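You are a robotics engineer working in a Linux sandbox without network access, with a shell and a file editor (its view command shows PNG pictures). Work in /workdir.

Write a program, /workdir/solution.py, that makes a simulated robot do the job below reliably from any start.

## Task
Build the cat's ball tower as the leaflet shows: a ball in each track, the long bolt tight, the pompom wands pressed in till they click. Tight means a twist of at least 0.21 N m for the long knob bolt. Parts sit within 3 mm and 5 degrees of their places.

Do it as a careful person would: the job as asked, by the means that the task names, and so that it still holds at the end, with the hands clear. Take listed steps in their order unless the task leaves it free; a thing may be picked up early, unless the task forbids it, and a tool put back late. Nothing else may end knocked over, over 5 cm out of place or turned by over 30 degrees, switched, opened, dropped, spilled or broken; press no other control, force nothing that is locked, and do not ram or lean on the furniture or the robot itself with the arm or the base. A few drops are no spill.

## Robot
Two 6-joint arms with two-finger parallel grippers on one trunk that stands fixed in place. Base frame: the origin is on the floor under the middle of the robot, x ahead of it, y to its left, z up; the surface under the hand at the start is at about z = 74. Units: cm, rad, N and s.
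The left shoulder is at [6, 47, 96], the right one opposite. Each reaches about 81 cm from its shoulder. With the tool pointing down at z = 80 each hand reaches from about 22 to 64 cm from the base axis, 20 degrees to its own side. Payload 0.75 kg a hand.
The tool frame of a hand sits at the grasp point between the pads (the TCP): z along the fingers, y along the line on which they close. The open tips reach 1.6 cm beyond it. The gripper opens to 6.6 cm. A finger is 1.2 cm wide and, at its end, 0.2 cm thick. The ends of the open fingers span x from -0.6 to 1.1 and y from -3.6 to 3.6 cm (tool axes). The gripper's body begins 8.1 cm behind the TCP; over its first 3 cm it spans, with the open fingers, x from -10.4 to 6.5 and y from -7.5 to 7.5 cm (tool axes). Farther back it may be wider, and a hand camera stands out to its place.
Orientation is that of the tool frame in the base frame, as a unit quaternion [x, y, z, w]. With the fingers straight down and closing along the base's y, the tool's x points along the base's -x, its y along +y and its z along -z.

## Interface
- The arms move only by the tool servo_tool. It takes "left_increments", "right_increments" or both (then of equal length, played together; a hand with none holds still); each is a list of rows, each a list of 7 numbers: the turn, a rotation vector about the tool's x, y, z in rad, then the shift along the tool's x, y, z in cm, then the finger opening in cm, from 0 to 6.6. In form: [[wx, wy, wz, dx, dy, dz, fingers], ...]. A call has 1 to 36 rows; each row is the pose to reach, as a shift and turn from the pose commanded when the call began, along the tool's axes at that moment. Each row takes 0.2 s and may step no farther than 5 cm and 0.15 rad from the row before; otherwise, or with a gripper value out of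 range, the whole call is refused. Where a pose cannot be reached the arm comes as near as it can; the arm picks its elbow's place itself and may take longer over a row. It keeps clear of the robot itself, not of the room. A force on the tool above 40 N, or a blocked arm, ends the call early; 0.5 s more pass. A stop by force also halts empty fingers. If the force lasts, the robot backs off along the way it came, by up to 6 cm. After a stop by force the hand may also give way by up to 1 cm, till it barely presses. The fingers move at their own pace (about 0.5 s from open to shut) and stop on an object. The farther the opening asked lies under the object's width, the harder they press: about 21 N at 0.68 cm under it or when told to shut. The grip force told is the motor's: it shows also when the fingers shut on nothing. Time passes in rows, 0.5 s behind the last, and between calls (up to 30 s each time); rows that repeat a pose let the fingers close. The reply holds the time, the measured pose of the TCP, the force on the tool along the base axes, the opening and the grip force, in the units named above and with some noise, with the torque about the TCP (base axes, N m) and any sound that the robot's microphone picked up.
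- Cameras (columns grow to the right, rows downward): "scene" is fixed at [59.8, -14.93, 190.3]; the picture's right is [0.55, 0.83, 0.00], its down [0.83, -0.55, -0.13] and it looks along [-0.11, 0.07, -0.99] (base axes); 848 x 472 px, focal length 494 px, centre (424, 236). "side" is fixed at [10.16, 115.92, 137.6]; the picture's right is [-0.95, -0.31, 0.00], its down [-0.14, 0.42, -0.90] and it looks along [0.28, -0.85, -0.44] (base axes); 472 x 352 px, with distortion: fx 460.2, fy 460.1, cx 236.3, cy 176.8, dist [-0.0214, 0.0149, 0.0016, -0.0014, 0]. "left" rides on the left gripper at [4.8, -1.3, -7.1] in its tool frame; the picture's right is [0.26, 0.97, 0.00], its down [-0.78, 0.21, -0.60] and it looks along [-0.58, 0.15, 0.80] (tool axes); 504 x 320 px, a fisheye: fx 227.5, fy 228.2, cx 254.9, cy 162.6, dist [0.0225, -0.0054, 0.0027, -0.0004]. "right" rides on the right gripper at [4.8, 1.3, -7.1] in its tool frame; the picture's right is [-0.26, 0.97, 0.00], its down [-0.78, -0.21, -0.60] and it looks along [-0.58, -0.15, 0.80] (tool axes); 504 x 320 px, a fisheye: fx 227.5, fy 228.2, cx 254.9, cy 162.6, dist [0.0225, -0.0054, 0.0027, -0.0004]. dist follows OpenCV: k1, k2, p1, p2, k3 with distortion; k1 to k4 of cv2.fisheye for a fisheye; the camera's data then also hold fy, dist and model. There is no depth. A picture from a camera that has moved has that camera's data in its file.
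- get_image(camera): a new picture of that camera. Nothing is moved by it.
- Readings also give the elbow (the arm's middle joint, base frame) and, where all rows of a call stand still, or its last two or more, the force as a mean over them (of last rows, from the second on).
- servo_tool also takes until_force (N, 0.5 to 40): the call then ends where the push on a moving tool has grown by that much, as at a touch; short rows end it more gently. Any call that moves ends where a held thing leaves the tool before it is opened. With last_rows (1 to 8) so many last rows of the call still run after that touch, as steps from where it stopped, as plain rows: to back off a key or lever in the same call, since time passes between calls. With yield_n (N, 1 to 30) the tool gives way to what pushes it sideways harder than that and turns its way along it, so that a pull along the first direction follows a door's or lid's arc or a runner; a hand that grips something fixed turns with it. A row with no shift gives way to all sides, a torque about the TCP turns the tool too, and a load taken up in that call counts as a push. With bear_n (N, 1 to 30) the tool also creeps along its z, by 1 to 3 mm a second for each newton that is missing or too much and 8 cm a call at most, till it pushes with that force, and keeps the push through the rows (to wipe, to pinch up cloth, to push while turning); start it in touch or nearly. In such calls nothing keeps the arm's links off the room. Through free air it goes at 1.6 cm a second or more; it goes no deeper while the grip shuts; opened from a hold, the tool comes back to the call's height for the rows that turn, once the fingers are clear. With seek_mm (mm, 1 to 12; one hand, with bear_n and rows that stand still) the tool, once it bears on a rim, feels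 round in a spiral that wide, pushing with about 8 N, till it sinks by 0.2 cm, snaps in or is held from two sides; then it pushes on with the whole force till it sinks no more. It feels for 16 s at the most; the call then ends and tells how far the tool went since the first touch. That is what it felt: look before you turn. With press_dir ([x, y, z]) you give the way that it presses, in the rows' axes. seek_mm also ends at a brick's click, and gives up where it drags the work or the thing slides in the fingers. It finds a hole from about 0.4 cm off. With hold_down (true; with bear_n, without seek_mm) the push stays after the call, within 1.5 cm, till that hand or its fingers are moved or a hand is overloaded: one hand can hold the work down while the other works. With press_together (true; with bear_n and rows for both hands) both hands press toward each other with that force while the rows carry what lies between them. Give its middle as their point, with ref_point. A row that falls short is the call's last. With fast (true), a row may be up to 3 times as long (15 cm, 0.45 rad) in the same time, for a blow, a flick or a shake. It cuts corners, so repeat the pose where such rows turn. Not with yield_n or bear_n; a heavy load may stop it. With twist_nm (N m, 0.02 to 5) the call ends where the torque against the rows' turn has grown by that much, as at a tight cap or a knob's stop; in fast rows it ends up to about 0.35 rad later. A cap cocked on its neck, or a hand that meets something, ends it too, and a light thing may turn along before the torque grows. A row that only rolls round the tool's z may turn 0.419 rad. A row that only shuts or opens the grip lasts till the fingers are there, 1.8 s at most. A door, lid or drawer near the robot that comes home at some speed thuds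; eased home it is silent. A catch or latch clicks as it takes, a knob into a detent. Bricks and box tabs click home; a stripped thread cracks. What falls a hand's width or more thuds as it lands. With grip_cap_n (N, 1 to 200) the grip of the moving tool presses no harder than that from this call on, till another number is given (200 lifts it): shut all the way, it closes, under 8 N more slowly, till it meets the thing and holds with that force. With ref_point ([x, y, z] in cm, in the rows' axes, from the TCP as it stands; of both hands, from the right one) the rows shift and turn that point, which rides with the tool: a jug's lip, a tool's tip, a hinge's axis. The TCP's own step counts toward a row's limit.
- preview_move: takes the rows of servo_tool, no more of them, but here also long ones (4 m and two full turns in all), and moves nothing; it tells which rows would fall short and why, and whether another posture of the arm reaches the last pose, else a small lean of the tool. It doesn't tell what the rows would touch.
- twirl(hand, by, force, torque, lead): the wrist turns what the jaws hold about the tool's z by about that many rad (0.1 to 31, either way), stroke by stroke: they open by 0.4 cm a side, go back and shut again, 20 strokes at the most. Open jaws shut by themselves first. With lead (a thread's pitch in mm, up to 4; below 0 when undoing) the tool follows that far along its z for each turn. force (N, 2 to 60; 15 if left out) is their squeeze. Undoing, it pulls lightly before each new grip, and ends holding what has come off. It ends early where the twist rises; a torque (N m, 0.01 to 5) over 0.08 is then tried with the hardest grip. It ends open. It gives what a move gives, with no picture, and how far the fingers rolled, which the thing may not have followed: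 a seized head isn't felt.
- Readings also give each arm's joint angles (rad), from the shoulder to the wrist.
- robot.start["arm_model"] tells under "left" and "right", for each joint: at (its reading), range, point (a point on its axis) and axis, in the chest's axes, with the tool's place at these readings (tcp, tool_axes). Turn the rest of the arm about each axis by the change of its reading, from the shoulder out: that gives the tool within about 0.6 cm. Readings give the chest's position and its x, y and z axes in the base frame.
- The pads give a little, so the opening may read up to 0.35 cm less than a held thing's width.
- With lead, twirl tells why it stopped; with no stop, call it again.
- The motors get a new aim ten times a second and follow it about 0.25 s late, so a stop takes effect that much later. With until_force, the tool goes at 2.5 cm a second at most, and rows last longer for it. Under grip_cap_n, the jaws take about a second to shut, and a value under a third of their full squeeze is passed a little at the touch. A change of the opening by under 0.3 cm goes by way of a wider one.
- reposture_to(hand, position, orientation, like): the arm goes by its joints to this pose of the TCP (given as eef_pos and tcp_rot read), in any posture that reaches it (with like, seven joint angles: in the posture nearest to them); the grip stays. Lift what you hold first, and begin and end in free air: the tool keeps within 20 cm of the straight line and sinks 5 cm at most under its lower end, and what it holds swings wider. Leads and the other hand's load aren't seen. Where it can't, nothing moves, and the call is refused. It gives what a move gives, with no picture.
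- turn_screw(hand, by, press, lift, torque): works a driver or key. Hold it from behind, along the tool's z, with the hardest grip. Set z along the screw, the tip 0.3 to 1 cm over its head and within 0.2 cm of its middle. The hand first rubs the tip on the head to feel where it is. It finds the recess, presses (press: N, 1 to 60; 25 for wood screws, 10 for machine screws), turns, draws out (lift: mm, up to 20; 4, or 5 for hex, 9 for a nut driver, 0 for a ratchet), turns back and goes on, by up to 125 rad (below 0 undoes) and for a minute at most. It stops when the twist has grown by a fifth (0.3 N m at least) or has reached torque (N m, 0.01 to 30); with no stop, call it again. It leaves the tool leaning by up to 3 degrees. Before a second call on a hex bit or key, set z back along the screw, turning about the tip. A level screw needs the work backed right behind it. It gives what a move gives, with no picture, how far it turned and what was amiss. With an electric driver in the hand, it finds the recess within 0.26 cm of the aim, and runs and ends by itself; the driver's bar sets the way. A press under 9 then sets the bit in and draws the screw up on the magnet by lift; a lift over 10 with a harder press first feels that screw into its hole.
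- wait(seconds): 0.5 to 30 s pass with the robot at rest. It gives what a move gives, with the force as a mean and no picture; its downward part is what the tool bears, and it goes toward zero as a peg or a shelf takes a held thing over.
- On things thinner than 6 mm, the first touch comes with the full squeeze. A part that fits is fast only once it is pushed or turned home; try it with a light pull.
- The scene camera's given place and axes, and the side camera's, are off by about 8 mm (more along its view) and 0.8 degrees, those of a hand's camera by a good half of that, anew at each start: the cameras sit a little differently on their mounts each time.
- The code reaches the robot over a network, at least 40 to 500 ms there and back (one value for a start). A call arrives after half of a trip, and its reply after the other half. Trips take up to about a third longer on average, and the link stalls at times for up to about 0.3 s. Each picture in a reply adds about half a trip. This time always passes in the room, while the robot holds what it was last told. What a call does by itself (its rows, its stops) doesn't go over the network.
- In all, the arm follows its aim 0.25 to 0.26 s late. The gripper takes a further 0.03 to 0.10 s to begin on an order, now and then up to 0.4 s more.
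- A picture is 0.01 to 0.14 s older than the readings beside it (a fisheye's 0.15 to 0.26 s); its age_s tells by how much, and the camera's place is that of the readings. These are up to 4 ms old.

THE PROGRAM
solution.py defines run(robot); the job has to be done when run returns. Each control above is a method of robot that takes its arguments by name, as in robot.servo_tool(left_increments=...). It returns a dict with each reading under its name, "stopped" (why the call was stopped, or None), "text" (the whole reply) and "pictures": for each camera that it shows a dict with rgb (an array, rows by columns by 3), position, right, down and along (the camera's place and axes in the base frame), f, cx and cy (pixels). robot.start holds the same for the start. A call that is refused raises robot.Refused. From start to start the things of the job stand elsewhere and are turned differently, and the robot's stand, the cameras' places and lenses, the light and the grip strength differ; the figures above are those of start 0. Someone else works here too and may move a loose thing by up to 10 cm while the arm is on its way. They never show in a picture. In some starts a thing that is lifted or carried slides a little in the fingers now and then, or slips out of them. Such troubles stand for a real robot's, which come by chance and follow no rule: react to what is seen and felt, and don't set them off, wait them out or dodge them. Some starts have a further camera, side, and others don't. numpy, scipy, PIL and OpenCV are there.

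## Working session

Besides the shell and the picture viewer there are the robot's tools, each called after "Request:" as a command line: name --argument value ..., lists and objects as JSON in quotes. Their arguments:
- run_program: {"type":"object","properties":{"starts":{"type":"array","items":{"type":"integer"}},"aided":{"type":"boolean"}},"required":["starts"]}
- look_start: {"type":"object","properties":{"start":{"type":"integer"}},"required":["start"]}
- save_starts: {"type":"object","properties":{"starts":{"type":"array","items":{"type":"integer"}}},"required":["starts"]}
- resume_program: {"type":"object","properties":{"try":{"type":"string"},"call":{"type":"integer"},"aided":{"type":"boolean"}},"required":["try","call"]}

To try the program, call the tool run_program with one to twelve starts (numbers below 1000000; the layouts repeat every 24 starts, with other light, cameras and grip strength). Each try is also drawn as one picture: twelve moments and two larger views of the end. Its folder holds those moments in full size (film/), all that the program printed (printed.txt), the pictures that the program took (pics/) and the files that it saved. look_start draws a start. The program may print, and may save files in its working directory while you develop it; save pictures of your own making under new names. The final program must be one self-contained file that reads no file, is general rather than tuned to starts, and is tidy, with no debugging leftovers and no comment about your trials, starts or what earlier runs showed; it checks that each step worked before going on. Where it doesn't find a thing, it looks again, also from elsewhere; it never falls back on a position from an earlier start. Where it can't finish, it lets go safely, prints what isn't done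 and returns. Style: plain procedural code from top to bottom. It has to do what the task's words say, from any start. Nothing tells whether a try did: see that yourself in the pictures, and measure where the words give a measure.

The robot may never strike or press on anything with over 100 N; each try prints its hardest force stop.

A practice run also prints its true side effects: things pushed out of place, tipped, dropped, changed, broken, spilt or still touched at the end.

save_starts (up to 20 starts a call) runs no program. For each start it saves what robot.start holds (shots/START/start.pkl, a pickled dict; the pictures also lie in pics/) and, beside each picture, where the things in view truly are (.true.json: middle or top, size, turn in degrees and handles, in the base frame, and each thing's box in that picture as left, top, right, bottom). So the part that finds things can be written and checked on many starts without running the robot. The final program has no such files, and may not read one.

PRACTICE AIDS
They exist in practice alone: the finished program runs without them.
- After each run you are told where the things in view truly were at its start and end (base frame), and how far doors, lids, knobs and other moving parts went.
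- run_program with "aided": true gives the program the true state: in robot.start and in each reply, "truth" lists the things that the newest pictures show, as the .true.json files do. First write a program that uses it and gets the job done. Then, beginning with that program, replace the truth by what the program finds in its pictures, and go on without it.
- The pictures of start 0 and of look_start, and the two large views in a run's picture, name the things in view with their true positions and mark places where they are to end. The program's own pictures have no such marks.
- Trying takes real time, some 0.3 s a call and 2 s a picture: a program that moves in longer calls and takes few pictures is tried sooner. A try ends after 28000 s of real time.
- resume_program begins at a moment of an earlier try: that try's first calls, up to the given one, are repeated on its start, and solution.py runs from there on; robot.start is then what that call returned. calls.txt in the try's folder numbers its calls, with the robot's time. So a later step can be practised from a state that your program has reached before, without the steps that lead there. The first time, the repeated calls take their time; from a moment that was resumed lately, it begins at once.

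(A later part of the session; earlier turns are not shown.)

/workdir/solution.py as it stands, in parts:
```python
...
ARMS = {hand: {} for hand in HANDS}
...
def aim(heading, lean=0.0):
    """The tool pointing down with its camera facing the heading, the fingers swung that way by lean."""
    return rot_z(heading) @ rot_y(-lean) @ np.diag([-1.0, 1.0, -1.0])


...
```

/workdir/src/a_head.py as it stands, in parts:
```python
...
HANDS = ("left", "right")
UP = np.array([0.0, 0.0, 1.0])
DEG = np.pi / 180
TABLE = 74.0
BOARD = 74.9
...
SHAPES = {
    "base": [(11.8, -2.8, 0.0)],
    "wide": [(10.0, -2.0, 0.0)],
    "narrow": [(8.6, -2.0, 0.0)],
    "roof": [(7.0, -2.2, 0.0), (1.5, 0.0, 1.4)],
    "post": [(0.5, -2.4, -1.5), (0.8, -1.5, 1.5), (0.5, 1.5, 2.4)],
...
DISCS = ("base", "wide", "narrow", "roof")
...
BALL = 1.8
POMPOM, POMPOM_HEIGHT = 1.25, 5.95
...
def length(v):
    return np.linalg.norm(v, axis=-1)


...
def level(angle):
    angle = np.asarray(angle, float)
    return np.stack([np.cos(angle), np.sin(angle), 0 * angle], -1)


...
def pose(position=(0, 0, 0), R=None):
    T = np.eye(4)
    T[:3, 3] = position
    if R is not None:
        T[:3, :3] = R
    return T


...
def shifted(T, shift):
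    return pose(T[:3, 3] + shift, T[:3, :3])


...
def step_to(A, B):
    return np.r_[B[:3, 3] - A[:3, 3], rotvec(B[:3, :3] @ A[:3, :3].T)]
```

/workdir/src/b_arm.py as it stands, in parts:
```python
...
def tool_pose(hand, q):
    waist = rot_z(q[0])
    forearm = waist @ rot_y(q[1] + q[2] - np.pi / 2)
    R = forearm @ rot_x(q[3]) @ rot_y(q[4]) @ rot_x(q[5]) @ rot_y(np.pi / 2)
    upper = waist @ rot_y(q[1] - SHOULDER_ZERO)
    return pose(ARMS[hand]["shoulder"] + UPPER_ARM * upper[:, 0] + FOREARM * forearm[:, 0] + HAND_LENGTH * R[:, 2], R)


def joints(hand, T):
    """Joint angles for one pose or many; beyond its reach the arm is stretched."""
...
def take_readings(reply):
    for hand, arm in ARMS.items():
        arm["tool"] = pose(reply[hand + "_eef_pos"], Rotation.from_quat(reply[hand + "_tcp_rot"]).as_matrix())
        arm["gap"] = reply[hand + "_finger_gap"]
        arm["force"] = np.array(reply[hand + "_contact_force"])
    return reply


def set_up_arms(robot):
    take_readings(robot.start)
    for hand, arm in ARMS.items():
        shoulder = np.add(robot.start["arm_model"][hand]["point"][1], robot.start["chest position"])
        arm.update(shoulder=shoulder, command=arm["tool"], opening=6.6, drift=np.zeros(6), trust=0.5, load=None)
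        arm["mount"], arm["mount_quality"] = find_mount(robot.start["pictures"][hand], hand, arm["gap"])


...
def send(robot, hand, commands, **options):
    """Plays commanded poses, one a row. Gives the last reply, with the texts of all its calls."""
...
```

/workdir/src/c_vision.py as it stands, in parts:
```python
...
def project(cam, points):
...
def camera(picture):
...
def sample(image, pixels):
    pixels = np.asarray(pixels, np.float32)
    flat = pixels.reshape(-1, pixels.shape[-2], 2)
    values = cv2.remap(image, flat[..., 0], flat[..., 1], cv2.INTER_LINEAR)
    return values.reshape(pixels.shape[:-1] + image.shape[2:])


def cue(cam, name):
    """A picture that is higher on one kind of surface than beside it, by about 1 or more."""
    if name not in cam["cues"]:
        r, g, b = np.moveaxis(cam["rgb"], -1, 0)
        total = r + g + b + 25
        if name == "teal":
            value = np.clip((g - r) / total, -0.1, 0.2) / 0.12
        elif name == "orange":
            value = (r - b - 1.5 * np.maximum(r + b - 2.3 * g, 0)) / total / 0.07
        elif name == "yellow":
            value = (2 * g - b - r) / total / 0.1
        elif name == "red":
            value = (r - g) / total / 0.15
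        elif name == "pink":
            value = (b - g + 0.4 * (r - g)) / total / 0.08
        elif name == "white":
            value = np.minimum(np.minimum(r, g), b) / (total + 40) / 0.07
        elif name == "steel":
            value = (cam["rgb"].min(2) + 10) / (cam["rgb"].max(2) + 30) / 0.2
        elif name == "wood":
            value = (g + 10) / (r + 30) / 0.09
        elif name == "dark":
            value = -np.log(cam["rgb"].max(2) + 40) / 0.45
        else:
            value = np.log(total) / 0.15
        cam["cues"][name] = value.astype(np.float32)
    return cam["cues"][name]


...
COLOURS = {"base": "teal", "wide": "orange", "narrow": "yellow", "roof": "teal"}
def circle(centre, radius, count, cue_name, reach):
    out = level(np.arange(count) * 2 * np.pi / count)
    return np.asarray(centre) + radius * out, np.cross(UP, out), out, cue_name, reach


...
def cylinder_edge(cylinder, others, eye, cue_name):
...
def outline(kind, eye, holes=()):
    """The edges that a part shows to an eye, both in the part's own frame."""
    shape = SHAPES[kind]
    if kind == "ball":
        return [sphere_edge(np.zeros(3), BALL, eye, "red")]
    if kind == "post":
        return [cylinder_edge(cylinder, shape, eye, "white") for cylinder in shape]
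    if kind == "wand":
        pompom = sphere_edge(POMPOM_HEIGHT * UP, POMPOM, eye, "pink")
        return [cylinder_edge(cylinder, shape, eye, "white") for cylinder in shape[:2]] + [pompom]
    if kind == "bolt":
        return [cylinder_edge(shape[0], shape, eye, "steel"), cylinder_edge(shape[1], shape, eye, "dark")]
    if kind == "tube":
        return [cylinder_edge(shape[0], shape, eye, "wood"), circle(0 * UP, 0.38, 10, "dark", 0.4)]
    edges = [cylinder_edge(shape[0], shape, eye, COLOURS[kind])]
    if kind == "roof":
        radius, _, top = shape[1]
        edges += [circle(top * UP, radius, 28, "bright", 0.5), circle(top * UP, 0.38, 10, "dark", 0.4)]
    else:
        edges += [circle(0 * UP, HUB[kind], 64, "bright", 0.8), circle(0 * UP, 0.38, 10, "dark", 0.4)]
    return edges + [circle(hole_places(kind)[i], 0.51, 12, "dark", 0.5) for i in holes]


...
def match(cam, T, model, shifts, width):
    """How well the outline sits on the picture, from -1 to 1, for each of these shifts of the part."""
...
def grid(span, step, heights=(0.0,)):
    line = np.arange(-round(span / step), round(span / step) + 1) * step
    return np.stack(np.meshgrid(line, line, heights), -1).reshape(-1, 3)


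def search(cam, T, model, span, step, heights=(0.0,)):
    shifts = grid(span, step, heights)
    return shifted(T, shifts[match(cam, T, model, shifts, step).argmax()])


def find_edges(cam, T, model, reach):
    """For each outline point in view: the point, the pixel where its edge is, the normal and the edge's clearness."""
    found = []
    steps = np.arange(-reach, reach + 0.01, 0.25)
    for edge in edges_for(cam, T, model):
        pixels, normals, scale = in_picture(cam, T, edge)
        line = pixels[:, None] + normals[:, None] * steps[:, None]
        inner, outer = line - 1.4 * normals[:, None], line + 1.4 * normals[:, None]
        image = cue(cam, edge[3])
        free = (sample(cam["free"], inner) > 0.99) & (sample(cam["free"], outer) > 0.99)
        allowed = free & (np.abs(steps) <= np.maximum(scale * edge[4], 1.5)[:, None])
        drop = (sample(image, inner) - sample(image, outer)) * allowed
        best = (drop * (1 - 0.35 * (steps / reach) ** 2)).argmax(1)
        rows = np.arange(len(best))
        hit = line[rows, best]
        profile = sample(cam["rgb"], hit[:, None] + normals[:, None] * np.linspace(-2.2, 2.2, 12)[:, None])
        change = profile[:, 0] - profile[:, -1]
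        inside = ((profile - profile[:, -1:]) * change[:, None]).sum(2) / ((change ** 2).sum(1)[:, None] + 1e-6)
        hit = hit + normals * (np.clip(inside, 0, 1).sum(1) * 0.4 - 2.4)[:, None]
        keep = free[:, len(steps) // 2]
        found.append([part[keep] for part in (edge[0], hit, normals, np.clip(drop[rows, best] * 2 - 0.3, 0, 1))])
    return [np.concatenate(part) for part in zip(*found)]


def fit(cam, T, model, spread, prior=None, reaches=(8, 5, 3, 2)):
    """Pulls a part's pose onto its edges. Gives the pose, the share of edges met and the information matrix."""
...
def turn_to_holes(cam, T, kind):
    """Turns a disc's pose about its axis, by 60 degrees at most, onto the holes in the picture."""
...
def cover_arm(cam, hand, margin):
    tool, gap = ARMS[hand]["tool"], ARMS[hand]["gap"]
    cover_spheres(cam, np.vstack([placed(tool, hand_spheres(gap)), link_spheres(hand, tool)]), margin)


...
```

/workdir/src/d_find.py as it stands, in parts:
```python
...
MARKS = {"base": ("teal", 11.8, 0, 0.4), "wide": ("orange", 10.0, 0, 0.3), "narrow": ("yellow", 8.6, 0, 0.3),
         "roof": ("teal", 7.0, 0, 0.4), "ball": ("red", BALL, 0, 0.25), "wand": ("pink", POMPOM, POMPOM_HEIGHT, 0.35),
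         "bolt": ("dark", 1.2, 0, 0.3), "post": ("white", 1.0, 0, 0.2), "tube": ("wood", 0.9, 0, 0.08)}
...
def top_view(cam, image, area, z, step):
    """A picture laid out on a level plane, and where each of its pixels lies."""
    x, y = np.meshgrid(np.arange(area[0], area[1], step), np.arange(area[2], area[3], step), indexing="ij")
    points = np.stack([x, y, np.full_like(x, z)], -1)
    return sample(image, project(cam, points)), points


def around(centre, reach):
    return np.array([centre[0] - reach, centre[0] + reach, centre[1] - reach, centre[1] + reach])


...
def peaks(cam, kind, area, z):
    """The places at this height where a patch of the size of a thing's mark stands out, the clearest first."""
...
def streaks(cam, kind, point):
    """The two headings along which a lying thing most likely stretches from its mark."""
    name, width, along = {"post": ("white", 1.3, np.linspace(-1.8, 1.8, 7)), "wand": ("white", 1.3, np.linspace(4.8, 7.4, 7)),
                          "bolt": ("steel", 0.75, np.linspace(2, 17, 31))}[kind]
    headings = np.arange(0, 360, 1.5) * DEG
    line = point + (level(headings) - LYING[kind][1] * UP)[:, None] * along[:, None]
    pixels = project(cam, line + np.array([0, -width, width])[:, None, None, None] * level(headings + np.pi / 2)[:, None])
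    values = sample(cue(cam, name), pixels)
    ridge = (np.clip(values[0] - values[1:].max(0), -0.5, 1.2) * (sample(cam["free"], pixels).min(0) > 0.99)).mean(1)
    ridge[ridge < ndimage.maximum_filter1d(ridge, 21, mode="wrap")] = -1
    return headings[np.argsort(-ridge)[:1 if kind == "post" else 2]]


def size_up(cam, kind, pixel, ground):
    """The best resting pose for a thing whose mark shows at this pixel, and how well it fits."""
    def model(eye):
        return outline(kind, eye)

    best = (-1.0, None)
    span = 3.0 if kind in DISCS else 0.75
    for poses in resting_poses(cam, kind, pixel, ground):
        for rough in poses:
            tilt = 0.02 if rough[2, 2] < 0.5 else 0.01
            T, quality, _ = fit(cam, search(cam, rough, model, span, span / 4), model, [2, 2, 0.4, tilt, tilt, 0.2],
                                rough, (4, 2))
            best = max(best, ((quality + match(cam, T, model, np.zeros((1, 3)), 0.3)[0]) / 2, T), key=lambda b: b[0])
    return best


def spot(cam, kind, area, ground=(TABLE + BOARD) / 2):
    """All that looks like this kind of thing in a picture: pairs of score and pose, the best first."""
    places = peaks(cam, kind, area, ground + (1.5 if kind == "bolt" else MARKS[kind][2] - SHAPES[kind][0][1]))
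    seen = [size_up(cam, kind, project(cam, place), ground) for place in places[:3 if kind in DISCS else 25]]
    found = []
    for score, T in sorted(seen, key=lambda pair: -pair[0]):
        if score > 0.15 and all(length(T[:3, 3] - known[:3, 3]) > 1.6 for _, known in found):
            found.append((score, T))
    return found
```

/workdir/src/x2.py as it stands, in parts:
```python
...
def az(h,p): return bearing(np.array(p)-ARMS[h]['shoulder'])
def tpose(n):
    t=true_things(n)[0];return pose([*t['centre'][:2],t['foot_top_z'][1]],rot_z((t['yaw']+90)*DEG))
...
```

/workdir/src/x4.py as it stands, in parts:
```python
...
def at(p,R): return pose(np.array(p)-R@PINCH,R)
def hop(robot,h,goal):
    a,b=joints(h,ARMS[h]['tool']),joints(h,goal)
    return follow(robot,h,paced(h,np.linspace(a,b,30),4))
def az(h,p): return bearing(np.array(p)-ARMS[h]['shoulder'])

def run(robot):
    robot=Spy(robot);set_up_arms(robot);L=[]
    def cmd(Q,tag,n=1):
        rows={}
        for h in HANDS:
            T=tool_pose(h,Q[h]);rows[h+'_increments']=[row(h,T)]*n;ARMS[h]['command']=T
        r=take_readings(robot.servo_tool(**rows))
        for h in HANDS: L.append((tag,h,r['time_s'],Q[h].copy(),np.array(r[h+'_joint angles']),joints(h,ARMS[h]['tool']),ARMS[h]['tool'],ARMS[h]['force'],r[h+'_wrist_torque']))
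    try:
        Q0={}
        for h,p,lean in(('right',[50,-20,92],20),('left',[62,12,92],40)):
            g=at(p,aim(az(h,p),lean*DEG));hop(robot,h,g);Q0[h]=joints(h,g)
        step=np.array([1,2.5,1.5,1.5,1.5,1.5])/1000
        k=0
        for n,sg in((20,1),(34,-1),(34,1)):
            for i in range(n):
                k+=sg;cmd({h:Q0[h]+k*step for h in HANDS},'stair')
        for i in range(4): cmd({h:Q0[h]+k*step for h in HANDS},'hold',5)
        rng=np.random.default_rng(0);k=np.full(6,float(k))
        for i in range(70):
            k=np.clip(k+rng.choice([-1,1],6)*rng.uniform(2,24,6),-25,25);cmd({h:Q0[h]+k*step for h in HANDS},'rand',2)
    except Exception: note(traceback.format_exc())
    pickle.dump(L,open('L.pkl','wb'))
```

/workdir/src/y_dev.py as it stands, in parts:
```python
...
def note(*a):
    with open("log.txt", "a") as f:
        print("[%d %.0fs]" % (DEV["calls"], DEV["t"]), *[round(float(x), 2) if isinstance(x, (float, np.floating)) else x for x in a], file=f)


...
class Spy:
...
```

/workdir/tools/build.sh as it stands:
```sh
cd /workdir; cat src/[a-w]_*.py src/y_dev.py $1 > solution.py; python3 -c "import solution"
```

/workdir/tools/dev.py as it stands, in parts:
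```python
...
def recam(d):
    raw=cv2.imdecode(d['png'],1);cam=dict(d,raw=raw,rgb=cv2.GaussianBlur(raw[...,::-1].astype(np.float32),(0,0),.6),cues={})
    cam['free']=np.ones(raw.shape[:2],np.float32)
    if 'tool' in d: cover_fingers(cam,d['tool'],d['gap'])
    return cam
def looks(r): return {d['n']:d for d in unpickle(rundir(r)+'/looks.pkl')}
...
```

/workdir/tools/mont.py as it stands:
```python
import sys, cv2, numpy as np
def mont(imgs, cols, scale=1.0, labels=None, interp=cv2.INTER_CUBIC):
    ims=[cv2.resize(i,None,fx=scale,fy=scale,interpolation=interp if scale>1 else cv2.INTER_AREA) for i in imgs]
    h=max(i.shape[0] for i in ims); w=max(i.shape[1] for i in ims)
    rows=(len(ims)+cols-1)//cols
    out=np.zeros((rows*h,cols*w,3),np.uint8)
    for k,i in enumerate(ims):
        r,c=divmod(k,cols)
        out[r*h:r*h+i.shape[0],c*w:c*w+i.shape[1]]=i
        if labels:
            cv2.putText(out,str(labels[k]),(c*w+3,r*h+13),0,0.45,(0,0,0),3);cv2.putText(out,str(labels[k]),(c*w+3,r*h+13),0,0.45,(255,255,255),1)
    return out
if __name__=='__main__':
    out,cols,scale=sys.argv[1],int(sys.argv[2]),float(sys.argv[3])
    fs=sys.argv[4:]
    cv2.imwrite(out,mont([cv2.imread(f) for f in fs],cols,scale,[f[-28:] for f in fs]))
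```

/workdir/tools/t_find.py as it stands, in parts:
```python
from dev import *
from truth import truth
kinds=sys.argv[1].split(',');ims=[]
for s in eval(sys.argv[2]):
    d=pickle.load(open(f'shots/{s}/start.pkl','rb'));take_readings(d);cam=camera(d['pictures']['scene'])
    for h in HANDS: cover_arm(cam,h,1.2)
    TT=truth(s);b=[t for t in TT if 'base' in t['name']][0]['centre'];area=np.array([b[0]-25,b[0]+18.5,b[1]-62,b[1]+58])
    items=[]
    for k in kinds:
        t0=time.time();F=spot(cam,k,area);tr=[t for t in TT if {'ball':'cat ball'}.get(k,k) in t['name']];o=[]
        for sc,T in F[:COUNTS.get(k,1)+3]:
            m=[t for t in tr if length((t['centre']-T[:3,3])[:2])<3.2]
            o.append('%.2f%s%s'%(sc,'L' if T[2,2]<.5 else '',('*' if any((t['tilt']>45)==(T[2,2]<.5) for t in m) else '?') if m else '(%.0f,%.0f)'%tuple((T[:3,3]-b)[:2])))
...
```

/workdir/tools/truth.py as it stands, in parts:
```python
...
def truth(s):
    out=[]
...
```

```bash
cd /workdir && python3 tools/t_find.py wand,bolt,tube 'range(24)' | awk '{$3="";$4="";print}' | cut -c1-75 | paste - - - ; python3 tools/t_find.py ball,base,wide,narrow,roof 'range(24)' | awk '{$1="";$4="";print}' | sed -E 's/\([-0-9,]*\)//g' | cut -c1-44 | paste - - - - -
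```

```text
0 wand   0.88(-14,-39) 0.88(-13,-51) 0.80(1,-17) 0.58L(25,41) 0.55L(23,52) 	0 bolt   0.42L(13,-28) 0.36L(17,43) 0.35L(16,-36) 0.33L(10,-45)	0 tube   0.53(-8,-7) 0.50(-13,-29) 0.50(5,-9) 0.46(-9,-21)
1 wand   0.86(-19,-35) 0.84(-12,-51) 0.83(2,-20) 0.59L(-12,22) 0.53L(23,53)	1 bolt   0.83L(12,15) 0.31L(-19,-58) 0.27L(-1,0) 0.26L(17,-31)	1 tube   0.56(-9,-25) 0.49(9,-5) 0.48(-13,-14) 0.48(-10,-15)
2 wand   0.84(6,-17) 0.82(0,-23) 0.80(-9,-33) 0.57L(23,39) 0.56L(26,50) 0.5	2 bolt   0.43L(16,-12) 0.43L(17,42) 0.36L(1,36) 0.33L(14,57)	2 tube   0.67(-16,-3) 0.52(2,8) 0.52(-11,1) 0.50(-20,6)
3 wand   0.85(6,-28) 0.63L(23,50) 0.59L(26,52) 0.58L(25,48) 0.58L(24,42) 0.	3 bolt   0.78L(15,-8) 0.57L(-6,53) 0.36L(14,-18) 0.32L(17,45)	3 tube   0.69(-18,23) 0.57(-20,30) 0.57(-1,10) 0.55(-2,9)
4 wand   0.85(10,-49) 0.73L(27,50) 0.73L(25,54) 0.68L(-18,2) 0.66L(26,45) 0	4 bolt   0.84L(-14,-2) 0.52L(6,-20) 0.49L(-2,27) 0.48L(-16,-19)	4 tube   0.64(-14,-23) 0.55(-7,52) 0.50(-8,-5) 0.47(-9,-0)
5 wand   0.79(-16,-51) 0.77(-19,-37) 0.76(3,-22) 0.76(14,42) 0.60L(21,49) 0	5 bolt   0.80L(9,-34) 0.39L(17,-1) 0.37L(-10,-28) 0.34L(17,47)	5 tube   0.59(14,13) 0.49(1,-22) 0.47(0,-13) 0.44(-23,-11)
6 wand   0.86(-4,-51) 0.84(-5,-35) 0.76(-19,-41) 0.59L(-10,47) 0.56L(24,52)	6 bolt   0.70L(-3,-22) 0.48L(-23,6) 0.33L(-23,31) 0.33L(-23,-11)	6 tube   0.56(-5,-27) 0.51(-8,-18) 0.49(6,-10) 0.47(-11,-17)
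7 wand   0.89(-9,-48) 0.88(-6,-54) 0.80(0,-20) 0.56(15,22) 0.55L(1,50) 0.54	7 bolt   0.88L(4,-25) 0.34L(-19,-60) 0.32L(1,56) 0.31L(-3,16)	7 tube   0.60(-11,-28) 0.51(12,-4) 0.49(-3,-9) 0.46(-13,-16)
8 wand   0.83(-9,-49) 0.70(-16,-48) 0.64(3,-19) 0.59L(25,44) 0.58L(-19,53) 	8 bolt   0.80L(11,-33) 0.53L(-7,53) 0.37L(16,40) 0.37L(-19,-21)	8 tube   0.50(15,-3) 0.46(-11,-47) 0.44(6,3) 0.43(-14,30)
9 wand   0.82(-19,-56) 0.80(-1,-58) 0.78(-18,-4) 0.66L(24,42) 0.65L(-15,30)	9 bolt   0.69L(1,40) 0.49L(7,37) 0.48L(-14,52) 0.44L(11,-2)	9 tube   0.57(-18,18) 0.49(-22,29) 0.49(-7,-10) 0.47(14,44)
10 wand   0.82(7,-50) 0.81(-9,-44) 0.79(-1,-19) 0.69(16,43) 0.61L(25,46) 0.	10 bolt   0.59L(1,-18) 0.50L(16,-13) 0.32L(-18,-22) 0.32L(6,-26)	10 tube   0.74(-7,8) 0.58(5,-9) 0.51(-11,4) 0.42(-22,29)
11 wand   0.91(-8,-55) 0.77(5,-23) 0.75(-8,-37) 0.72L(22,52) 0.65L(25,53) 0	11 bolt   0.77L(14,-12) 0.44L(-6,-19) 0.36L(0,-11) 0.36L(4,-26)	11 tube   0.72(-4,10) 0.71(-0,11) 0.65(-11,3) 0.57(3,9)
12 wand   0.81(-17,-51) 0.79(-22,-44) 0.72(13,43) 0.70L(20,50) 0.60L(26,45)	12 bolt   0.88L(12,-12) 0.55L(16,-31) 0.52L(16,-30) 0.43L(17,-36)	12 tube   0.62(-18,32) 0.53(-23,-43) 0.52(-14,-29) 0.49(6,1)
13 wand   0.76(-9,-47) 0.70(-16,-12) 0.64L(26,43) 0.55L(26,49) 0.54L(-6,22)	13 bolt   0.61L(-8,34) 0.48L(10,-4) 0.42L(11,-27) 0.35L(1,-31)	13 tube   0.74(-12,-34) 0.59(-17,9) 0.56(-16,4) 0.49(3,10)
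14 wand   0.82(-8,-44) 0.77(-6,-36) 0.73(-21,-39) 0.62L(24,44) 0.54L(-7,28)	14 bolt   0.86L(13,-13) 0.61L(-22,50) 0.49L(10,1) 0.44L(18,41)	14 tube   0.75(3,-11) 0.65(-10,2) 0.61(-22,20) 0.54(-14,-29)
15 wand   0.86(-14,-49) 0.83(0,-23) 0.77(-14,-37) 0.56L(23,44) 0.56L(-15,2)	15 bolt   0.91L(-1,-16) 0.58L(17,-17) 0.36L(18,43) 0.36L(-24,-52)	15 tube   0.49(-17,50) 0.49(-19,2) 0.48(-15,3) 0.47(-12,-1)
16 wand   0.92(-18,-33) 0.88(-11,-34) 0.78(4,-53) 0.70L(25,41) 0.65L(15,-16	16 bolt   0.84L(15,-10) 0.59L(17,-28) 0.58L(17,-31) 0.47L(16,-35)	16 tube   0.61(-6,-18) 0.60(-5,-20) 0.58(-13,-17) 0.55(10,2)
17 wand   0.91(-19,-50) 0.87(-22,-34) 0.79(-1,-19) 0.62L(26,50) 0.59L(22,49	17 bolt   0.40L(6,6) 0.39L(-25,-60) 0.35L(17,50) 0.33L(8,-18)	17 tube   0.68(-12,-1) 0.63(-10,7) 0.50(-7,18) 0.49(-3,10)
18 wand   0.87(-15,-54) 0.68(2,51) 0.62(-0,-22) 0.60L(-1,60) 0.58L(25,50) 0	18 bolt   0.48L(3,-1) 0.42L(2,29) 0.34L(12,-2) 0.33L(14,16)	18 tube   0.41(-18,11) 0.39(-21,15) 0.39(-17,-51) 0.37(-21,23)
19 wand   0.79(-5,-50) 0.70(3,-21) 0.63(-16,-3) 0.57L(25,42) 0.57L(24,51) 0	19 bolt   0.35L(15,-11) 0.34L(2,1) 0.32L(-13,15) 0.31L(-24,-58)	19 tube   0.83(-15,-3) 0.54(-18,3) 0.49(-14,11) 0.48(-19,11)
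20 wand   0.86(-7,-53) 0.86(-0,-55) 0.73(-20,-36) 0.57L(26,48) 0.56L(24,47)	20 bolt   0.93L(-6,-32) 0.63L(-1,41) 0.59L(-3,41) 0.58L(5,51)	20 tube   0.55(-14,14) 0.52(1,9) 0.51(-5,8) 0.51(-3,9)
21 wand   0.89(-14,-52) 0.86(5,-47) 0.82(-22,-24) 0.73L(-12,56) 0.63L(22,46	21 bolt   0.76L(15,-3) 0.63L(19,1) 0.45L(18,-2) 0.42L(-5,-19)	21 tube   0.59(-9,-27) 0.49(9,-4) 0.48(-4,-10) 0.47(-10,-16)
22 wand   0.89(-19,-11) 0.61(10,15) 0.60(-15,11) 0.58L(26,53) 0.57L(23,48) 	22 bolt   0.55L(-20,-26) 0.46L(-6,47) 0.42L(17,42) 0.38L(16,46)	22 tube   0.60(-9,-7) 0.59(-8,-9) 0.58(-17,16) 0.57(-20,27)
23 wand   0.90(-21,-47) 0.86(-1,-48) 0.76(-19,1) 0.75L(20,43) 0.64(13,42) 0	23 bolt   0.75L(9,-12) 0.51L(-9,-23) 0.44L(16,25) 0.42L(14,42)	23 tube   0.47(-5,20) 0.46(18,-2) 0.46(-8,22) 0.42(-22,-45)
 ball 3  0.91* 0.87* 0.81* 0.57 0.50 0.40	 base 1  0.95* 0.38	 wide 1  0.53* 0.19	 narrow 1  0.94* 0.20	 roof 1  0.94*
 ball 3  0.91* 0.91* 0.86* 0.58 0.53 0.38	 base 1  0.94* 0.37	 wide 1  0.67* 0.19 0.16	 narrow 1  0.93* 0.21 0.21	 roof 1  0.94*
 ball 3  0.91* 0.91* 0.88* 0.51 0.31 0.28	 base 0 	 wide 1  0.26 0.19	 narrow 1  0.92* 0.57	 roof 0  0.81*
 ball 3  0.91* 0.90* 0.89* 0.46 0.33 0.33	 base 0  0.31	 wide 0  0.63* 0.30	 narrow 1  0.90* 0.53 0.41	 roof 0  0.83* 0.27
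 ball 0  0.65 0.63? 0.52 0.50 0.45 0.45	 base 1  0.92*	 wide 1  0.23 0.23 0.19	 narrow 0  0.27 0.22	 roof 0  0.78* 0.20
 ball 1  0.91* 0.46* 0.40 0.39 0.26 0.26	 base 0 	 wide 0  0.17	 narrow 1  0.81* 0.25 0.18	 roof 0  0.79* 0.39
 ball 3  0.91* 0.91* 0.88* 0.55 0.50 0.48	 base 1  0.95* 0.36	 wide 1  0.17 0.16	 narrow 1  0.90* 0.20 0.20	 roof 1  0.94*
 ball 3  0.91* 0.87* 0.86* 0.55 0.51 0.50	 base 1  0.95* 0.28	 wide 1  0.65* 0.20 0.17	 narrow 1  0.89* 0.18 0.17	 roof 1  0.94* 0.16
 ball 2  0.90* 0.89* 0.80* 0.46 0.44 0.34	 base 0  0.25*	 wide 1  0.24 0.19	 narrow 1  0.92* 0.43	 roof 0  0.24
 ball 3  0.91* 0.87* 0.85* 0.45 0.37 0.29	 base 1  0.90*	 wide 1  0.64* 0.31 0.16	 narrow 1  0.89* 0.18	 roof 0  0.22
 ball 3  0.90* 0.90* 0.90* 0.27 0.27 0.27	 base 0  0.35	 wide 1  0.70* 0.24 0.15	 narrow 1  0.93* 0.17	 roof 1  0.93*
 ball 3  0.86* 0.84* 0.84* 0.60 0.49 0.35	 base 1  0.93* 0.34	 wide 1  0.67* 0.26 0.22	 narrow 1  0.88* 0.30 0.25	 roof 1  0.83* 0.20
 ball 2  0.90* 0.87* 0.66 0.38 0.33 0.32	 base 0  0.31 0.27	 wide 0  0.33 0.26 0.25	 narrow 1  0.89* 0.54 0.35	 roof 1  0.91* 0.26
 ball 3  0.91* 0.91* 0.89* 0.33 0.32 0.27	 base 1  0.91*	 wide 1  0.19 0.19	 narrow 1  0.77 0.31	 roof 0  0.18
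 ball 3  0.87* 0.86* 0.85* 0.48 0.38 0.37	 base 0  0.37	 wide 1  0.26	 narrow 1  0.90* 0.29 0.21	 roof 1  0.92* 0.38
 ball 3  0.89* 0.85* 0.85* 0.45 0.36 0.28	 base 0  0.35 0.17	 wide 1  0.28 0.20 0.18	 narrow 1  0.85* 0.25 0.25	 roof 0  0.87* 0.48
 ball 3  0.87* 0.83* 0.83? 0.60 0.55 0.45	 base 1  0.94* 0.40	 wide 1  0.70* 0.31	 narrow 1  0.94* 0.24 0.24	 roof 1  0.89* 0.21
 ball 2  0.91* 0.91* 0.38 0.34 0.31 0.29	 base 0 	 wide 1  0.22 0.20 0.19	 narrow 1  0.90* 0.58 0.29	 roof 0  0.81* 0.49
 ball 3  0.91* 0.89* 0.70* 0.64 0.55 0.45	 base 0  0.24*	 wide 0  0.25 0.22	 narrow 1  0.91* 0.30	 roof 0  0.20
 ball 3  0.90* 0.89* 0.87* 0.57 0.44 0.29	 base 1  0.91*	 wide 0  0.53* 0.30 0.19	 narrow 1  0.90* 0.27	 roof 0 
 ball 2  0.91* 0.90* 0.32 0.31 0.30 0.30	 base 1  0.87*	 wide 1  0.76* 0.26 0.19	 narrow 1  0.89* 0.63 0.27	 roof 0  0.79*
 ball 3  0.91* 0.87* 0.83* 0.54 0.45 0.43	 base 1  0.95* 0.37	 wide 1  0.21 0.18	 narrow 1  0.91* 0.21 0.20	 roof 1  0.93* 0.18
 ball 2  0.91* 0.73* 0.54 0.47 0.43 0.42	 base 1  0.90*	 wide 1  0.49* 0.22	 narrow 0  0.22 0.21	 roof 0  0.76* 0.17
 ball 2  0.88* 0.84* 0.62? 0.33 0.30 0.29	 base 0  0.34 0.22*	 wide 1  0.64* 0.27 0.18	 narrow 1  0.90* 0.31 0.20	 roof 1  0.85* 0.36
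```

```bash
cd /workdir && cat > /tmp/q.py <<'E'
import sys; sys.path.insert(0,'/workdir/tools')
from dev import *
from truth import truth
ims=[]
for s in (0,1,4,6,9,10,11,13,15,16,19,21):
    d=pickle.load(open(f'shots/{s}/start.pkl','rb'));cam=camera(d['pictures']['scene'])
    TT=truth(s);b=np.array([t for t in TT if 'base' in t['name']][0]['centre'])
    for off,r in(([4,33.8,0],14),([12,-19,0],14)):
        v,_=top_view(cam,d['pictures']['scene']['rgb'],around(b+off,r),76,2*r/180);ims.append(v[::-1,::-1,::-1][:180,:180])
cv2.imwrite('v/a.png',mont(ims,8))
E
python3 /tmp/q.py
```

```text
(no output)
```

View /workdir/v/a.png

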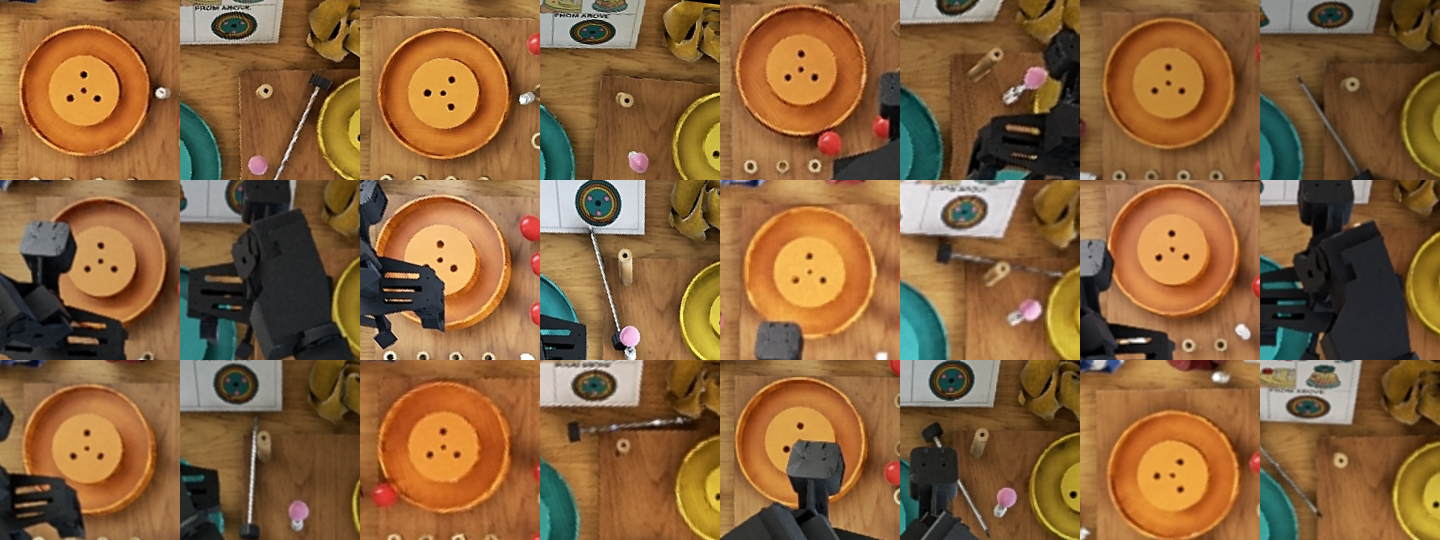

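```bash
cd /workdir && python3 - <<'E'
s=open('src/c_vision.py').read()
s=s.replace("value = (r - b - 1.5 * np.maximum(r + b - 2.3 * g, 0)) / total / 0.07","value = np.maximum(1.5 * r - g - 0.5 * b - 1.5 * np.maximum(r + b - 2.5 * g, 0), 0) / total ** 0.5 / 1.6")
s=s.replace("value = (b - g + 0.4 * (r - g)) / total / 0.08","value = np.minimum(r - g, 1.5 * (b - g) + 0.3 * (r - g)) / total / 0.1")
s=s.replace('''        elif name == "wood":
            value = (g + 10) / (r + 30) / 0.09
''','')
s=s.replace('[cylinder_edge(shape[0], shape, eye, "wood"), circle(0 * UP, 0.38, 10, "dark", 0.4)]','[circle(0 * UP, shape[0][0], 16, "bright", 0.4), circle(0 * UP, 0.35, 16, "dark", 0.4)]')
open('src/c_vision.py','w').write(s)
s=open('src/d_find.py').read()
a=s.index('MARKS =');b=s.index('LYING =')
s=s[:a]+'''MARKS = {"ball": ("red", BALL, 0, 0.25), "wand": ("pink", POMPOM, POMPOM_HEIGHT, 0.35), "bolt": ("dark", 1.2, 0, 0.25),
         "post": ("white", 1.0, 0, 0.2), "tube": ("bright", 1.1, 0, 0.3)}
'''+s[b:]
a=s.index('    pixels = project(cam, line +');b=s.index('    ridge[ridge <')
s=s[:a]+'''    pixels = project(cam, line + width / 3 * np.arange(-5, 6)[:, None, None, None] * level(headings + np.pi / 2)[:, None])
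    values, free = sample(cue(cam, name), pixels), sample(cam["free"], pixels).min(0) > 0.99
    ridge = (np.clip(values[3:8] - np.maximum(values[:5], values[6:]), -0.5, 1.2) * free).mean(2).max(0)
'''+s[b:]
s=s.replace('''    span = 3.0 if kind in DISCS else 0.75
''','').replace('model, span, span / 4)','model, 0.8, 0.2)')
a=s.index('    places = peaks(');b=s.index('    found = []')
s=s[:a]+'''    if kind in DISCS:
        return spot_disc(cam, kind, area, (TABLE if kind == "base" else BOARD) - SHAPES[kind][0][1])
    places = peaks(cam, kind, area, ground + (1.5 if kind == "bolt" else MARKS[kind][2] - SHAPES[kind][0][1]))
    seen = [size_up(cam, kind, project(cam, place), ground) for place in places[:60 if kind == "tube" else 25]]
'''+s[b:]
s=s.replace('''def spot(cam''','''def spot_disc(cam, kind, area, z):
    def rings(eye):
        return outline(kind, eye)

    places = top_view(cam, cam["free"], area, z, 0.9)[1].reshape(-1, 3)
    middle = places.mean(0)
    rough = pose(places[match(cam, pose(middle), lambda eye: rings(eye)[:2], places - middle, 0.8).argmax()])
    T, quality, _ = fit(cam, search(cam, rough, rings, 1.5, 0.3), rings, [3, 3, 0.4, 0.02, 0.02, 0.1], reaches=(6, 4, 2))
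    return [((quality + match(cam, T, rings, np.zeros((1, 3)), 0.3)[0]) / 2, turn_to_holes(cam, T, kind)[0])]


def spot(cam''')
open('src/d_find.py','w').write(s)
E
sed -i 's/F\[:COUNTS.get(k,1)+3\]/F[:COUNTS.get(k,17)+1]/' tools/t_find.py
python3 tools/t_find.py wand,bolt,base,wide,narrow,roof 'range(24)' | awk '{if($2!="wand")$1="";$2=substr($2,1,2);$4="";print}' | sed -E '/wa/s/\([-0-9,]*\)//g' | paste -d' ' - - - - - - | tr -s ' '; python3 tools/t_find.py tube '(0,4,10,11,15,16)' | cut -c1-300
```

```text
0 wa 0 0.88 0.88 0.81 0.61 bo 0 0.79L(13,-27) 0.37L(18,43) ba 1 0.95* wi 1 0.61* na 1 0.94* ro 1 0.94*
1 wa 0 0.85 0.84 0.80 0.67L bo 0 0.87L(12,15) 0.39L(-19,-58) ba 1 0.94* wi 1 0.71* na 1 0.94* ro 1 0.94*
2 wa 0 0.84 0.82 0.80 0.57 bo 0 0.54L(16,-11) 0.42L(17,42) ba 0 0.32(-15,-18) wi 1 0.81* na 1 0.91* ro 0 0.81*
3 wa 0 0.87 0.66 0.57 0.57L bo 0 0.83L(15,-8) 0.36L(11,-1) ba 0 0.81* wi 0 0.68* na 1 0.91* ro 0 0.83*
4 wa 0 0.85 0.69L 0.65 0.60 bo 0 0.84L(-14,-2) 0.55L(-16,-22) ba 1 0.91* wi 1 0.74* na 0 0.64(-6,-23) ro 0 0.78*
5 wa 0 0.79 0.78 0.76 0.53 bo 0 0.80L(9,-34) 0.52L(9,-20) ba 0 0.70* wi 0 0.34(-21,-16) na 1 0.83* ro 0 0.79*
6 wa 0 0.86 0.84 0.78 0.58 bo 0 0.71L(-3,-22) 0.47L(-23,6) ba 1 0.95* wi 1 0.71* na 1 0.91* ro 1 0.94*
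7 wa 0 0.89 0.88 0.77 0.60 bo 0 0.88L(4,-25) 0.32L(1,56) ba 1 0.95* wi 1 0.72* na 1 0.90* ro 1 0.94*
8 wa 0 0.83 0.69 0.64 0.59L bo 0 0.80L(11,-33) 0.53L(-7,53) ba 0 0.72* wi 1 0.76* na 1 0.93* ro 0 0.28(2,3)
9 wa 0 0.83 0.80 0.78 0.65L bo 0 0.66L(1,40) 0.54L(-14,52) ba 1 0.84* wi 1 0.70* na 1 0.91* ro 0 0.21(5,0)
10 wa 0 0.82 0.80 0.77 0.49L bo 0 0.58L(-1,-18) 0.52L(16,-13) ba 0 0.73* wi 1 0.80* na 1 0.94* ro 1 0.93*
11 wa 0 0.91 0.83 0.77 0.66 bo 0 0.77L(14,-12) 0.50L(-10,-19) ba 1 0.93* wi 1 0.63* na 1 0.86* ro 1 0.83*
12 wa 0 0.80 0.77 0.72L 0.58 bo 0 0.87L(12,-12) 0.55L(16,-31) ba 0 0.84* wi 0 0.49* na 1 0.89* ro 1 0.91*
13 wa 0 0.76 0.68 0.62 0.61L bo 0 0.40L(11,-27) 0.31L(-21,-44) ba 1 0.91* wi 1 0.78* na 1 0.80(10,-37) ro 0 0.31(8,-0)
14 wa 0 0.82 0.75 0.69 0.58L bo 0 0.86L(13,-13) 0.43L(18,41) ba 0 0.82* wi 1 0.72* na 1 0.89* ro 1 0.92*
15 wa 0 0.84 0.83 0.79 0.67 bo 0 0.91L(-1,-16) 0.58L(17,-17) ba 0 0.78* wi 1 0.84* na 1 0.85* ro 0 0.87*
16 wa 0 0.92 0.90 0.79 0.72 bo 0 0.84L(15,-10) 0.59L(17,-28) ba 1 0.94* wi 1 0.84* na 1 0.94* ro 1 0.89*
17 wa 0 0.91 0.86 0.80 0.62L bo 0 0.42L(15,48) 0.37L(6,6) ba 0 0.80* wi 1 0.84* na 1 0.89* ro 0 0.81*
18 wa 0 0.86 0.67 0.61 0.57L bo 0 0.48L(3,-1) 0.37L(14,16) ba 0 0.89* wi 0 0.47* na 1 0.91* ro 0 0.21(5,3)
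19 wa 0 0.80 0.70 0.64 0.51L bo 0 0.35L(15,-11) 0.31L(11,-1) ba 1 0.87* wi 0 0.65* na 1 0.91* ro 0 0.16(-1,6)
20 wa 0 0.86 0.86 0.73 0.58 bo 0 0.93L(-6,-32) 0.63L(6,51) ba 1 0.92* wi 1 0.80* na 1 0.90* ro 0 0.79*
21 wa 0 0.88 0.87 0.82 0.69L bo 0 0.77L(15,-3) 0.65L(19,1) ba 1 0.95* wi 1 0.73* na 1 0.92* ro 1 0.93*
22 wa 0 0.87 0.64 0.63 0.58L bo 0 0.58L(-20,-27) 0.33L(-14,-29) ba 1 0.91* wi 1 0.53* na 0 0.57(-10,-24) ro 0 0.78*
23 wa 0 0.90 0.86 0.76 0.58 bo 0 0.75L(9,-12) 0.53L(-8,-22) ba 0 0.78* wi 1 0.68* na 1 0.90* ro 1 0.85*
0 tube 0 0.2s 0.87(12,-18) 0.70(-13,-37) 0.67(-13,21) 0.63(4,21) 0.48(17,-35) 0.45(-19,21) 0.44(-20,24) 0.42(17,-31) 0.41(-1,17) 0.39(-5,12) 0.37(-22,-55) 0.36(10,-25) 0.35(18,48) 0.34(14,-32) 0.32(3,51) 0.32(1,-16) 0.31(19,31) 0.29(-8,16)
4 tube 0 0.2s 0.84(14,-17) 0.83(-13,-29) 0.55(-9,51) 0.52(-16,8) 0.44(-20,4) 0.43(-19,14) 0.43(11,-14) 0.40(-6,-8) 0.34(8,-19) 0.34(-6,31) 0.34(15,13) 0.30(0,54) 0.30(-3,29) 0.29(-9,-5) 0.29(-16,-14) 0.27(0,50) 0.26(-20,-6) 0.25(-20,-16)
10 tube 0 0.2s 0.80(-12,34) 0.68(-10,-43) 0.68(-3,-19) 0.47(4,-49) 0.45(14,-31) 0.41(15,-13) 0.38(-16,46) 0.36(-14,30) 0.36(-20,36) 0.35(-19,10) 0.35(-12,19) 0.35(-1,23) 0.34(-20,49) 0.34(-16,3) 0.34(-22,29) 0.33(-5,25) 0.32(8,-50) 0.31(10,-19)
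11 tube 0 0.2s 0.84(-16,-39) 0.82(-16,-32) 0.63(11,-19) 0.48(-8,-33) 0.44(-8,-52) 0.41(-19,17) 0.41(3,-21) 0.41(-10,22) 0.37(-16,52) 0.36(-11,17) 0.35(-8,-37) 0.35(16,-29) 0.35(12,-33) 0.35(4,-23) 0.34(-16,24) 0.34(-5,55) 0.31(17,47) 0.30(17,42)
15 tube 0 0.2s 0.91(-9,-40) 0.63(-14,-48) 0.50(-0,-16) 0.49(-1,-23) 0.46(-20,1) 0.43(-16,1) 0.42(10,-17) 0.40(17,-27) 0.38(-23,13) 0.37(-19,10) 0.36(16,41) 0.36(-5,24) 0.35(-21,29) 0.35(-14,-38) 0.34(-2,15) 0.34(-20,42) 0.34(-7,27) 0.33(-17,50)
16 tube 0 0.2s 0.85(12,-18) 0.83(-10,39) 0.75(-10,30) 0.70(-17,12) 0.41(-16,17) 0.41(18,-34) 0.40(-21,33) 0.40(-14,-6) 0.40(-19,-34) 0.39(-12,-34) 0.38(-19,24) 0.38(4,-53) 0.35(-1,53) 0.34(-14,45) 0.34(-23,-44) 0.34(-4,49) 0.33(16,-23) 0.32(-11,48)
```

```bash
cd /workdir && cat > /tmp/q.py <<'E'
import sys; sys.path.insert(0,'/workdir/tools')
from dev import *
L=looks('006_0')
for n in (4,9,10,6,7):
    cam=recam(L[n]);m=lambda e:outline('tube',e);t0=time.time()
    for z in (81,82,83,84):
        T0=pose([62,-26,z]);sh=grid(7,.15);v=match(cam,T0,m,sh,.2);i=v.argmax();far=length(sh-sh[i])>2
        T,q,_=fit(cam,shifted(T0,sh[i]),m,[2,2,2,.01,.01,.01],reaches=(3,2))
        print(n,z,round(v[i],2),round(v[far].max(),2),T[:3,3],round(q,2),end=' | ')
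    print(round(time.time()-t0,1))
E
python3 /tmp/q.py
```

```text
4 81 0.56 0.56 [ 66.5  -32.92  80.91] 0.38 | 4 82 0.65 0.56 [ 65.6 -32.9  82. ] 0.0 | 4 83 0.65 0.65 [ 64.4 -32.6  83. ] 0.0 | 4 84 0.65 0.56 [ 63.05 -32.15  84.  ] 0.0 | 0.1
9 81 0.73 0.65 [ 65.77 -23.27  81.41] 0.46 | 9 82 0.86 0.72 [ 63.77 -24.43  82.66] 0.83 | 9 83 0.83 0.79 [ 63.35 -24.63  82.92] 0.86 | 9 84 0.72 0.65 [ 63.2  -24.7   83.01] 0.86 | 0.1
10 81 0.43 0.38 [ 67.12 -21.97  81.09] 0.51 | 10 82 0.49 0.45 [ 64.81 -22.54  82.09] 0.54 | 10 83 0.55 0.5 [ 62.8  -23.02  82.97] 0.51 | 10 84 0.57 0.55 [ 60.57 -23.56  83.95] 0.49 | 0.1
6 81 0.56 0.56 [ 64.81 -32.91  80.57] 0.36 | 6 82 0.56 0.52 [ 61.85 -30.35  82.  ] 0.0 | 6 83 0.61 0.58 [ 57.92 -32.73  82.83] 0.12 | 6 84 0.56 0.52 [ 59.45 -31.55  84.  ] 0.0 | 0.1
7 81 0.71 0.65 [ 65.29 -32.11  80.48] 0.59 | 7 82 0.65 0.64 [ 63.5  -28.85  82.  ] 0.0 | 7 83 0.64 0.56 [ 62.  -29.3  83. ] 0.0 | 7 84 0.56 0.56 [ 55.7 -31.4  84. ] 0.0 | 0.1
```

```bash
cd /workdir && python3 - <<'E'
s=open('src/c_vision.py').read()
a=s.index('    if kind == "tube"');b=s.index('    edges = [cylinder_edge(shape[0], shape, eye, COLOURS')
s=s[:a]+s[b:]
open('src/c_vision.py','w').write(s)
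s=open('src/d_find.py').read()
s=s.replace(', "tube": ("bright", 1.1, 0, 0.3)','').replace('places[:60 if kind == "tube" else 25]','places[:25]')
s+='''def spot_bores(cam, area, z):
    """Dark bores in pale wood, as on top of the tray's holders, taken to lie at this height."""
    view, points = top_view(cam, np.dstack([cam["rgb"], cam["free"]]), area, z, 0.15)
    r, g, b, free = np.moveaxis(view, -1, 0)
    bright = np.log(r + g + b + 25)
    wood = np.where((free > 0.99) & (g > 0.68 * r) & (g < r) & (b > 0.35 * r) & (b < 0.9 * r), bright, 0)
    ring = np.abs(np.hypot(*np.indices((9, 9)) - 4) - 4) < 0.5
    depth = (ndimage.percentile_filter(wood, 15, footprint=ring) - bright) * (free > 0.99)
    top = (depth > 0.15) & (depth == ndimage.maximum_filter(depth, 9))
    return list(zip(points[top], depth[top]))


def spot_leaflet(cam, base):
    """The leaflet's foot: the near side of the large white sheet beyond the base."""
    view, points = top_view(cam, cam["rgb"], around(base + [24, 0, 0], 12) + [0, 0, -20, 20], TABLE, 0.5)
    paper = (view.min(2) > 0.7 * view.max(2)) & (view.min(2) > 70)
    labels, count = ndimage.label(ndimage.binary_opening(ndimage.binary_closing(paper), iterations=2))
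    if not count:
        return None
    sheet = points[np.isin(labels, np.flatnonzero(np.bincount(labels.ravel())[1:] > 80) + 1)]
    return np.array([np.percentile(sheet[:, 0], 2), np.median(sheet[:, 1]), TABLE]) if len(sheet) else None


'''
open('src/d_find.py','w').write(s)
E
cat > /tmp/q.py <<'E'
import sys; sys.path.insert(0,'/workdir/tools')
from dev import *
from truth import truth
L=looks('006_0')
f=lambda F,b:' '.join('%.2f(%.1f,%.1f)'%(d,*(p-b)[:2]) for p,d in F)
for n in (4,9,10,6,7,12): print(n,f(spot_bores(recam(L[n]),around([62,-26],8),82.9),0))
for s in range(24):
    d=pickle.load(open(f'shots/{s}/start.pkl','rb'));take_readings(d);cam=camera(d['pictures']['scene'])
    for h in HANDS: cover_arm(cam,h,1.2)
    b=spot(cam,'base',around([t for t in truth(s) if 'base' in t['name']][0]['centre'],5))[0][1][:3,3]
    print(s,(spot_leaflet(cam,b)-b)[:2],sample(cam['free'],project(cam,[b+[11.5,-18.5,6]])),f(spot_bores(cam,around(b+[10,-18,0],8),82.9),b))
E
python3 /tmp/q.py
```

```text
4 1.27(63.9,-24.1)
9 0.15(61.3,-26.7) 1.77(63.3,-24.6)
10 0.30(63.9,-24.1)
6 0.31(58.6,-31.6) 0.15(63.1,-31.2) 0.30(67.0,-32.8) 0.45(67.0,-31.2)
7 
12 
0 [20.   3.5] [1.] 1.71(11.9,-18.2)
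1 [19.5  4. ] [1.] 1.92(10.8,-19.1)
2 [18.5  0.5] [1.] 0.18(7.8,-17.2) 2.27(9.8,-17.8)
3 [19.5  0.5] [1.] 0.15(9.3,-16.4) 1.45(11.0,-17.8)
4 [21.5  2.5] [1.] 0.53(12.3,-17.0)
5 [16.5  5. ] [1.] 0.21(3.8,-14.8) 1.49(8.7,-18.4)
6 [20.5  1. ] [1.] 0.16(5.6,-14.8) 0.90(11.9,-18.7) 0.40(12.3,-11.0)
7 [20.  2.] [1.] 0.20(9.5,-14.3) 1.34(11.7,-18.4)
8 [20.  2.] [1.] 1.07(10.8,-17.8)
9 [20.   4.5] [0.] 
10 [19.  2.] [1.] 2.07(9.9,-19.1) 0.99(16.4,-26.0)
11 [19.5 -2. ] [1.] 0.29(11.3,-18.4)
12 [19.5  4. ] [1.] 0.65(11.4,-18.1)
13 [20.5  4. ] [0.] 
14 [19.5  3. ] [1.] 1.00(11.4,-18.1)
15 [19.   3.5] [1.] 0.76(10.8,-18.4)
16 [19.  3.] [1.] 0.59(11.3,-18.5) 0.34(17.9,-15.1) 0.44(17.9,-13.9) 0.30(17.9,-13.0)
17 [19.   1.5] [1.] 0.33(10.2,-16.9) 1.59(10.7,-18.1) 0.32(11.1,-16.9)
18 [19.5  2.5] [1.] 0.83(10.7,-17.9)
19 [19.18  1.5 ] [1.] 1.51(10.8,-18.2)
20 [19.   1.5] [1.] 0.19(5.1,-13.4) 0.98(10.8,-17.9)
21 [18.5  2.5] [1.] 0.70(11.9,-18.2)
22 [19.   0.5] [0.] 
23 [19.5  2. ] [1.] 0.16(5.6,-13.3) 1.50(11.4,-18.1)
```

```bash
cd /workdir && python3 - <<'E'
s=open('src/x2.py').read()
head=s[:s.index('def tpose(')]
open('src/x4.py','w').write(head+'''
def run(robot):
    robot=Spy(robot);set_up_arms(robot);h='right'
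    try:
        p=[50,-20,92];g=at(p,aim(az(h,p),20*DEG));hop(robot,h,g);q=joints(h,ARMS[h]['command']);sg=1
        for mm,n,rest,opt in((.1,1,0,{}),(.4,1,0,{}),(.9,1,0,{}),(2.5,1,0,{}),(2.5,1,3,{}),(.4,6,0,{}),(2.5,1,0,{'until_force':30}),(10,1,1,{})):
            E=[];sg=-sg
            for i in range(14):
                rows=[]
                for k in range(n): q[0]+=sg*mm/520;rows.append(tool_pose(h,q))
                r=send(robot,h,rows+rows[-1:]*rest,**opt);E.append(np.r_[step_to(rows[-1],ARMS[h]['tool'])[:3]*10,(joints(h,ARMS[h]['tool'])-q)*1000])
            note(mm,n,rest,opt,np.diff(E[2:],axis=0).std(0)/1.414)
    except Exception: note(traceback.format_exc())
''')
E
sh tools/build.sh src/x4.py
```

```text
(no output)
```

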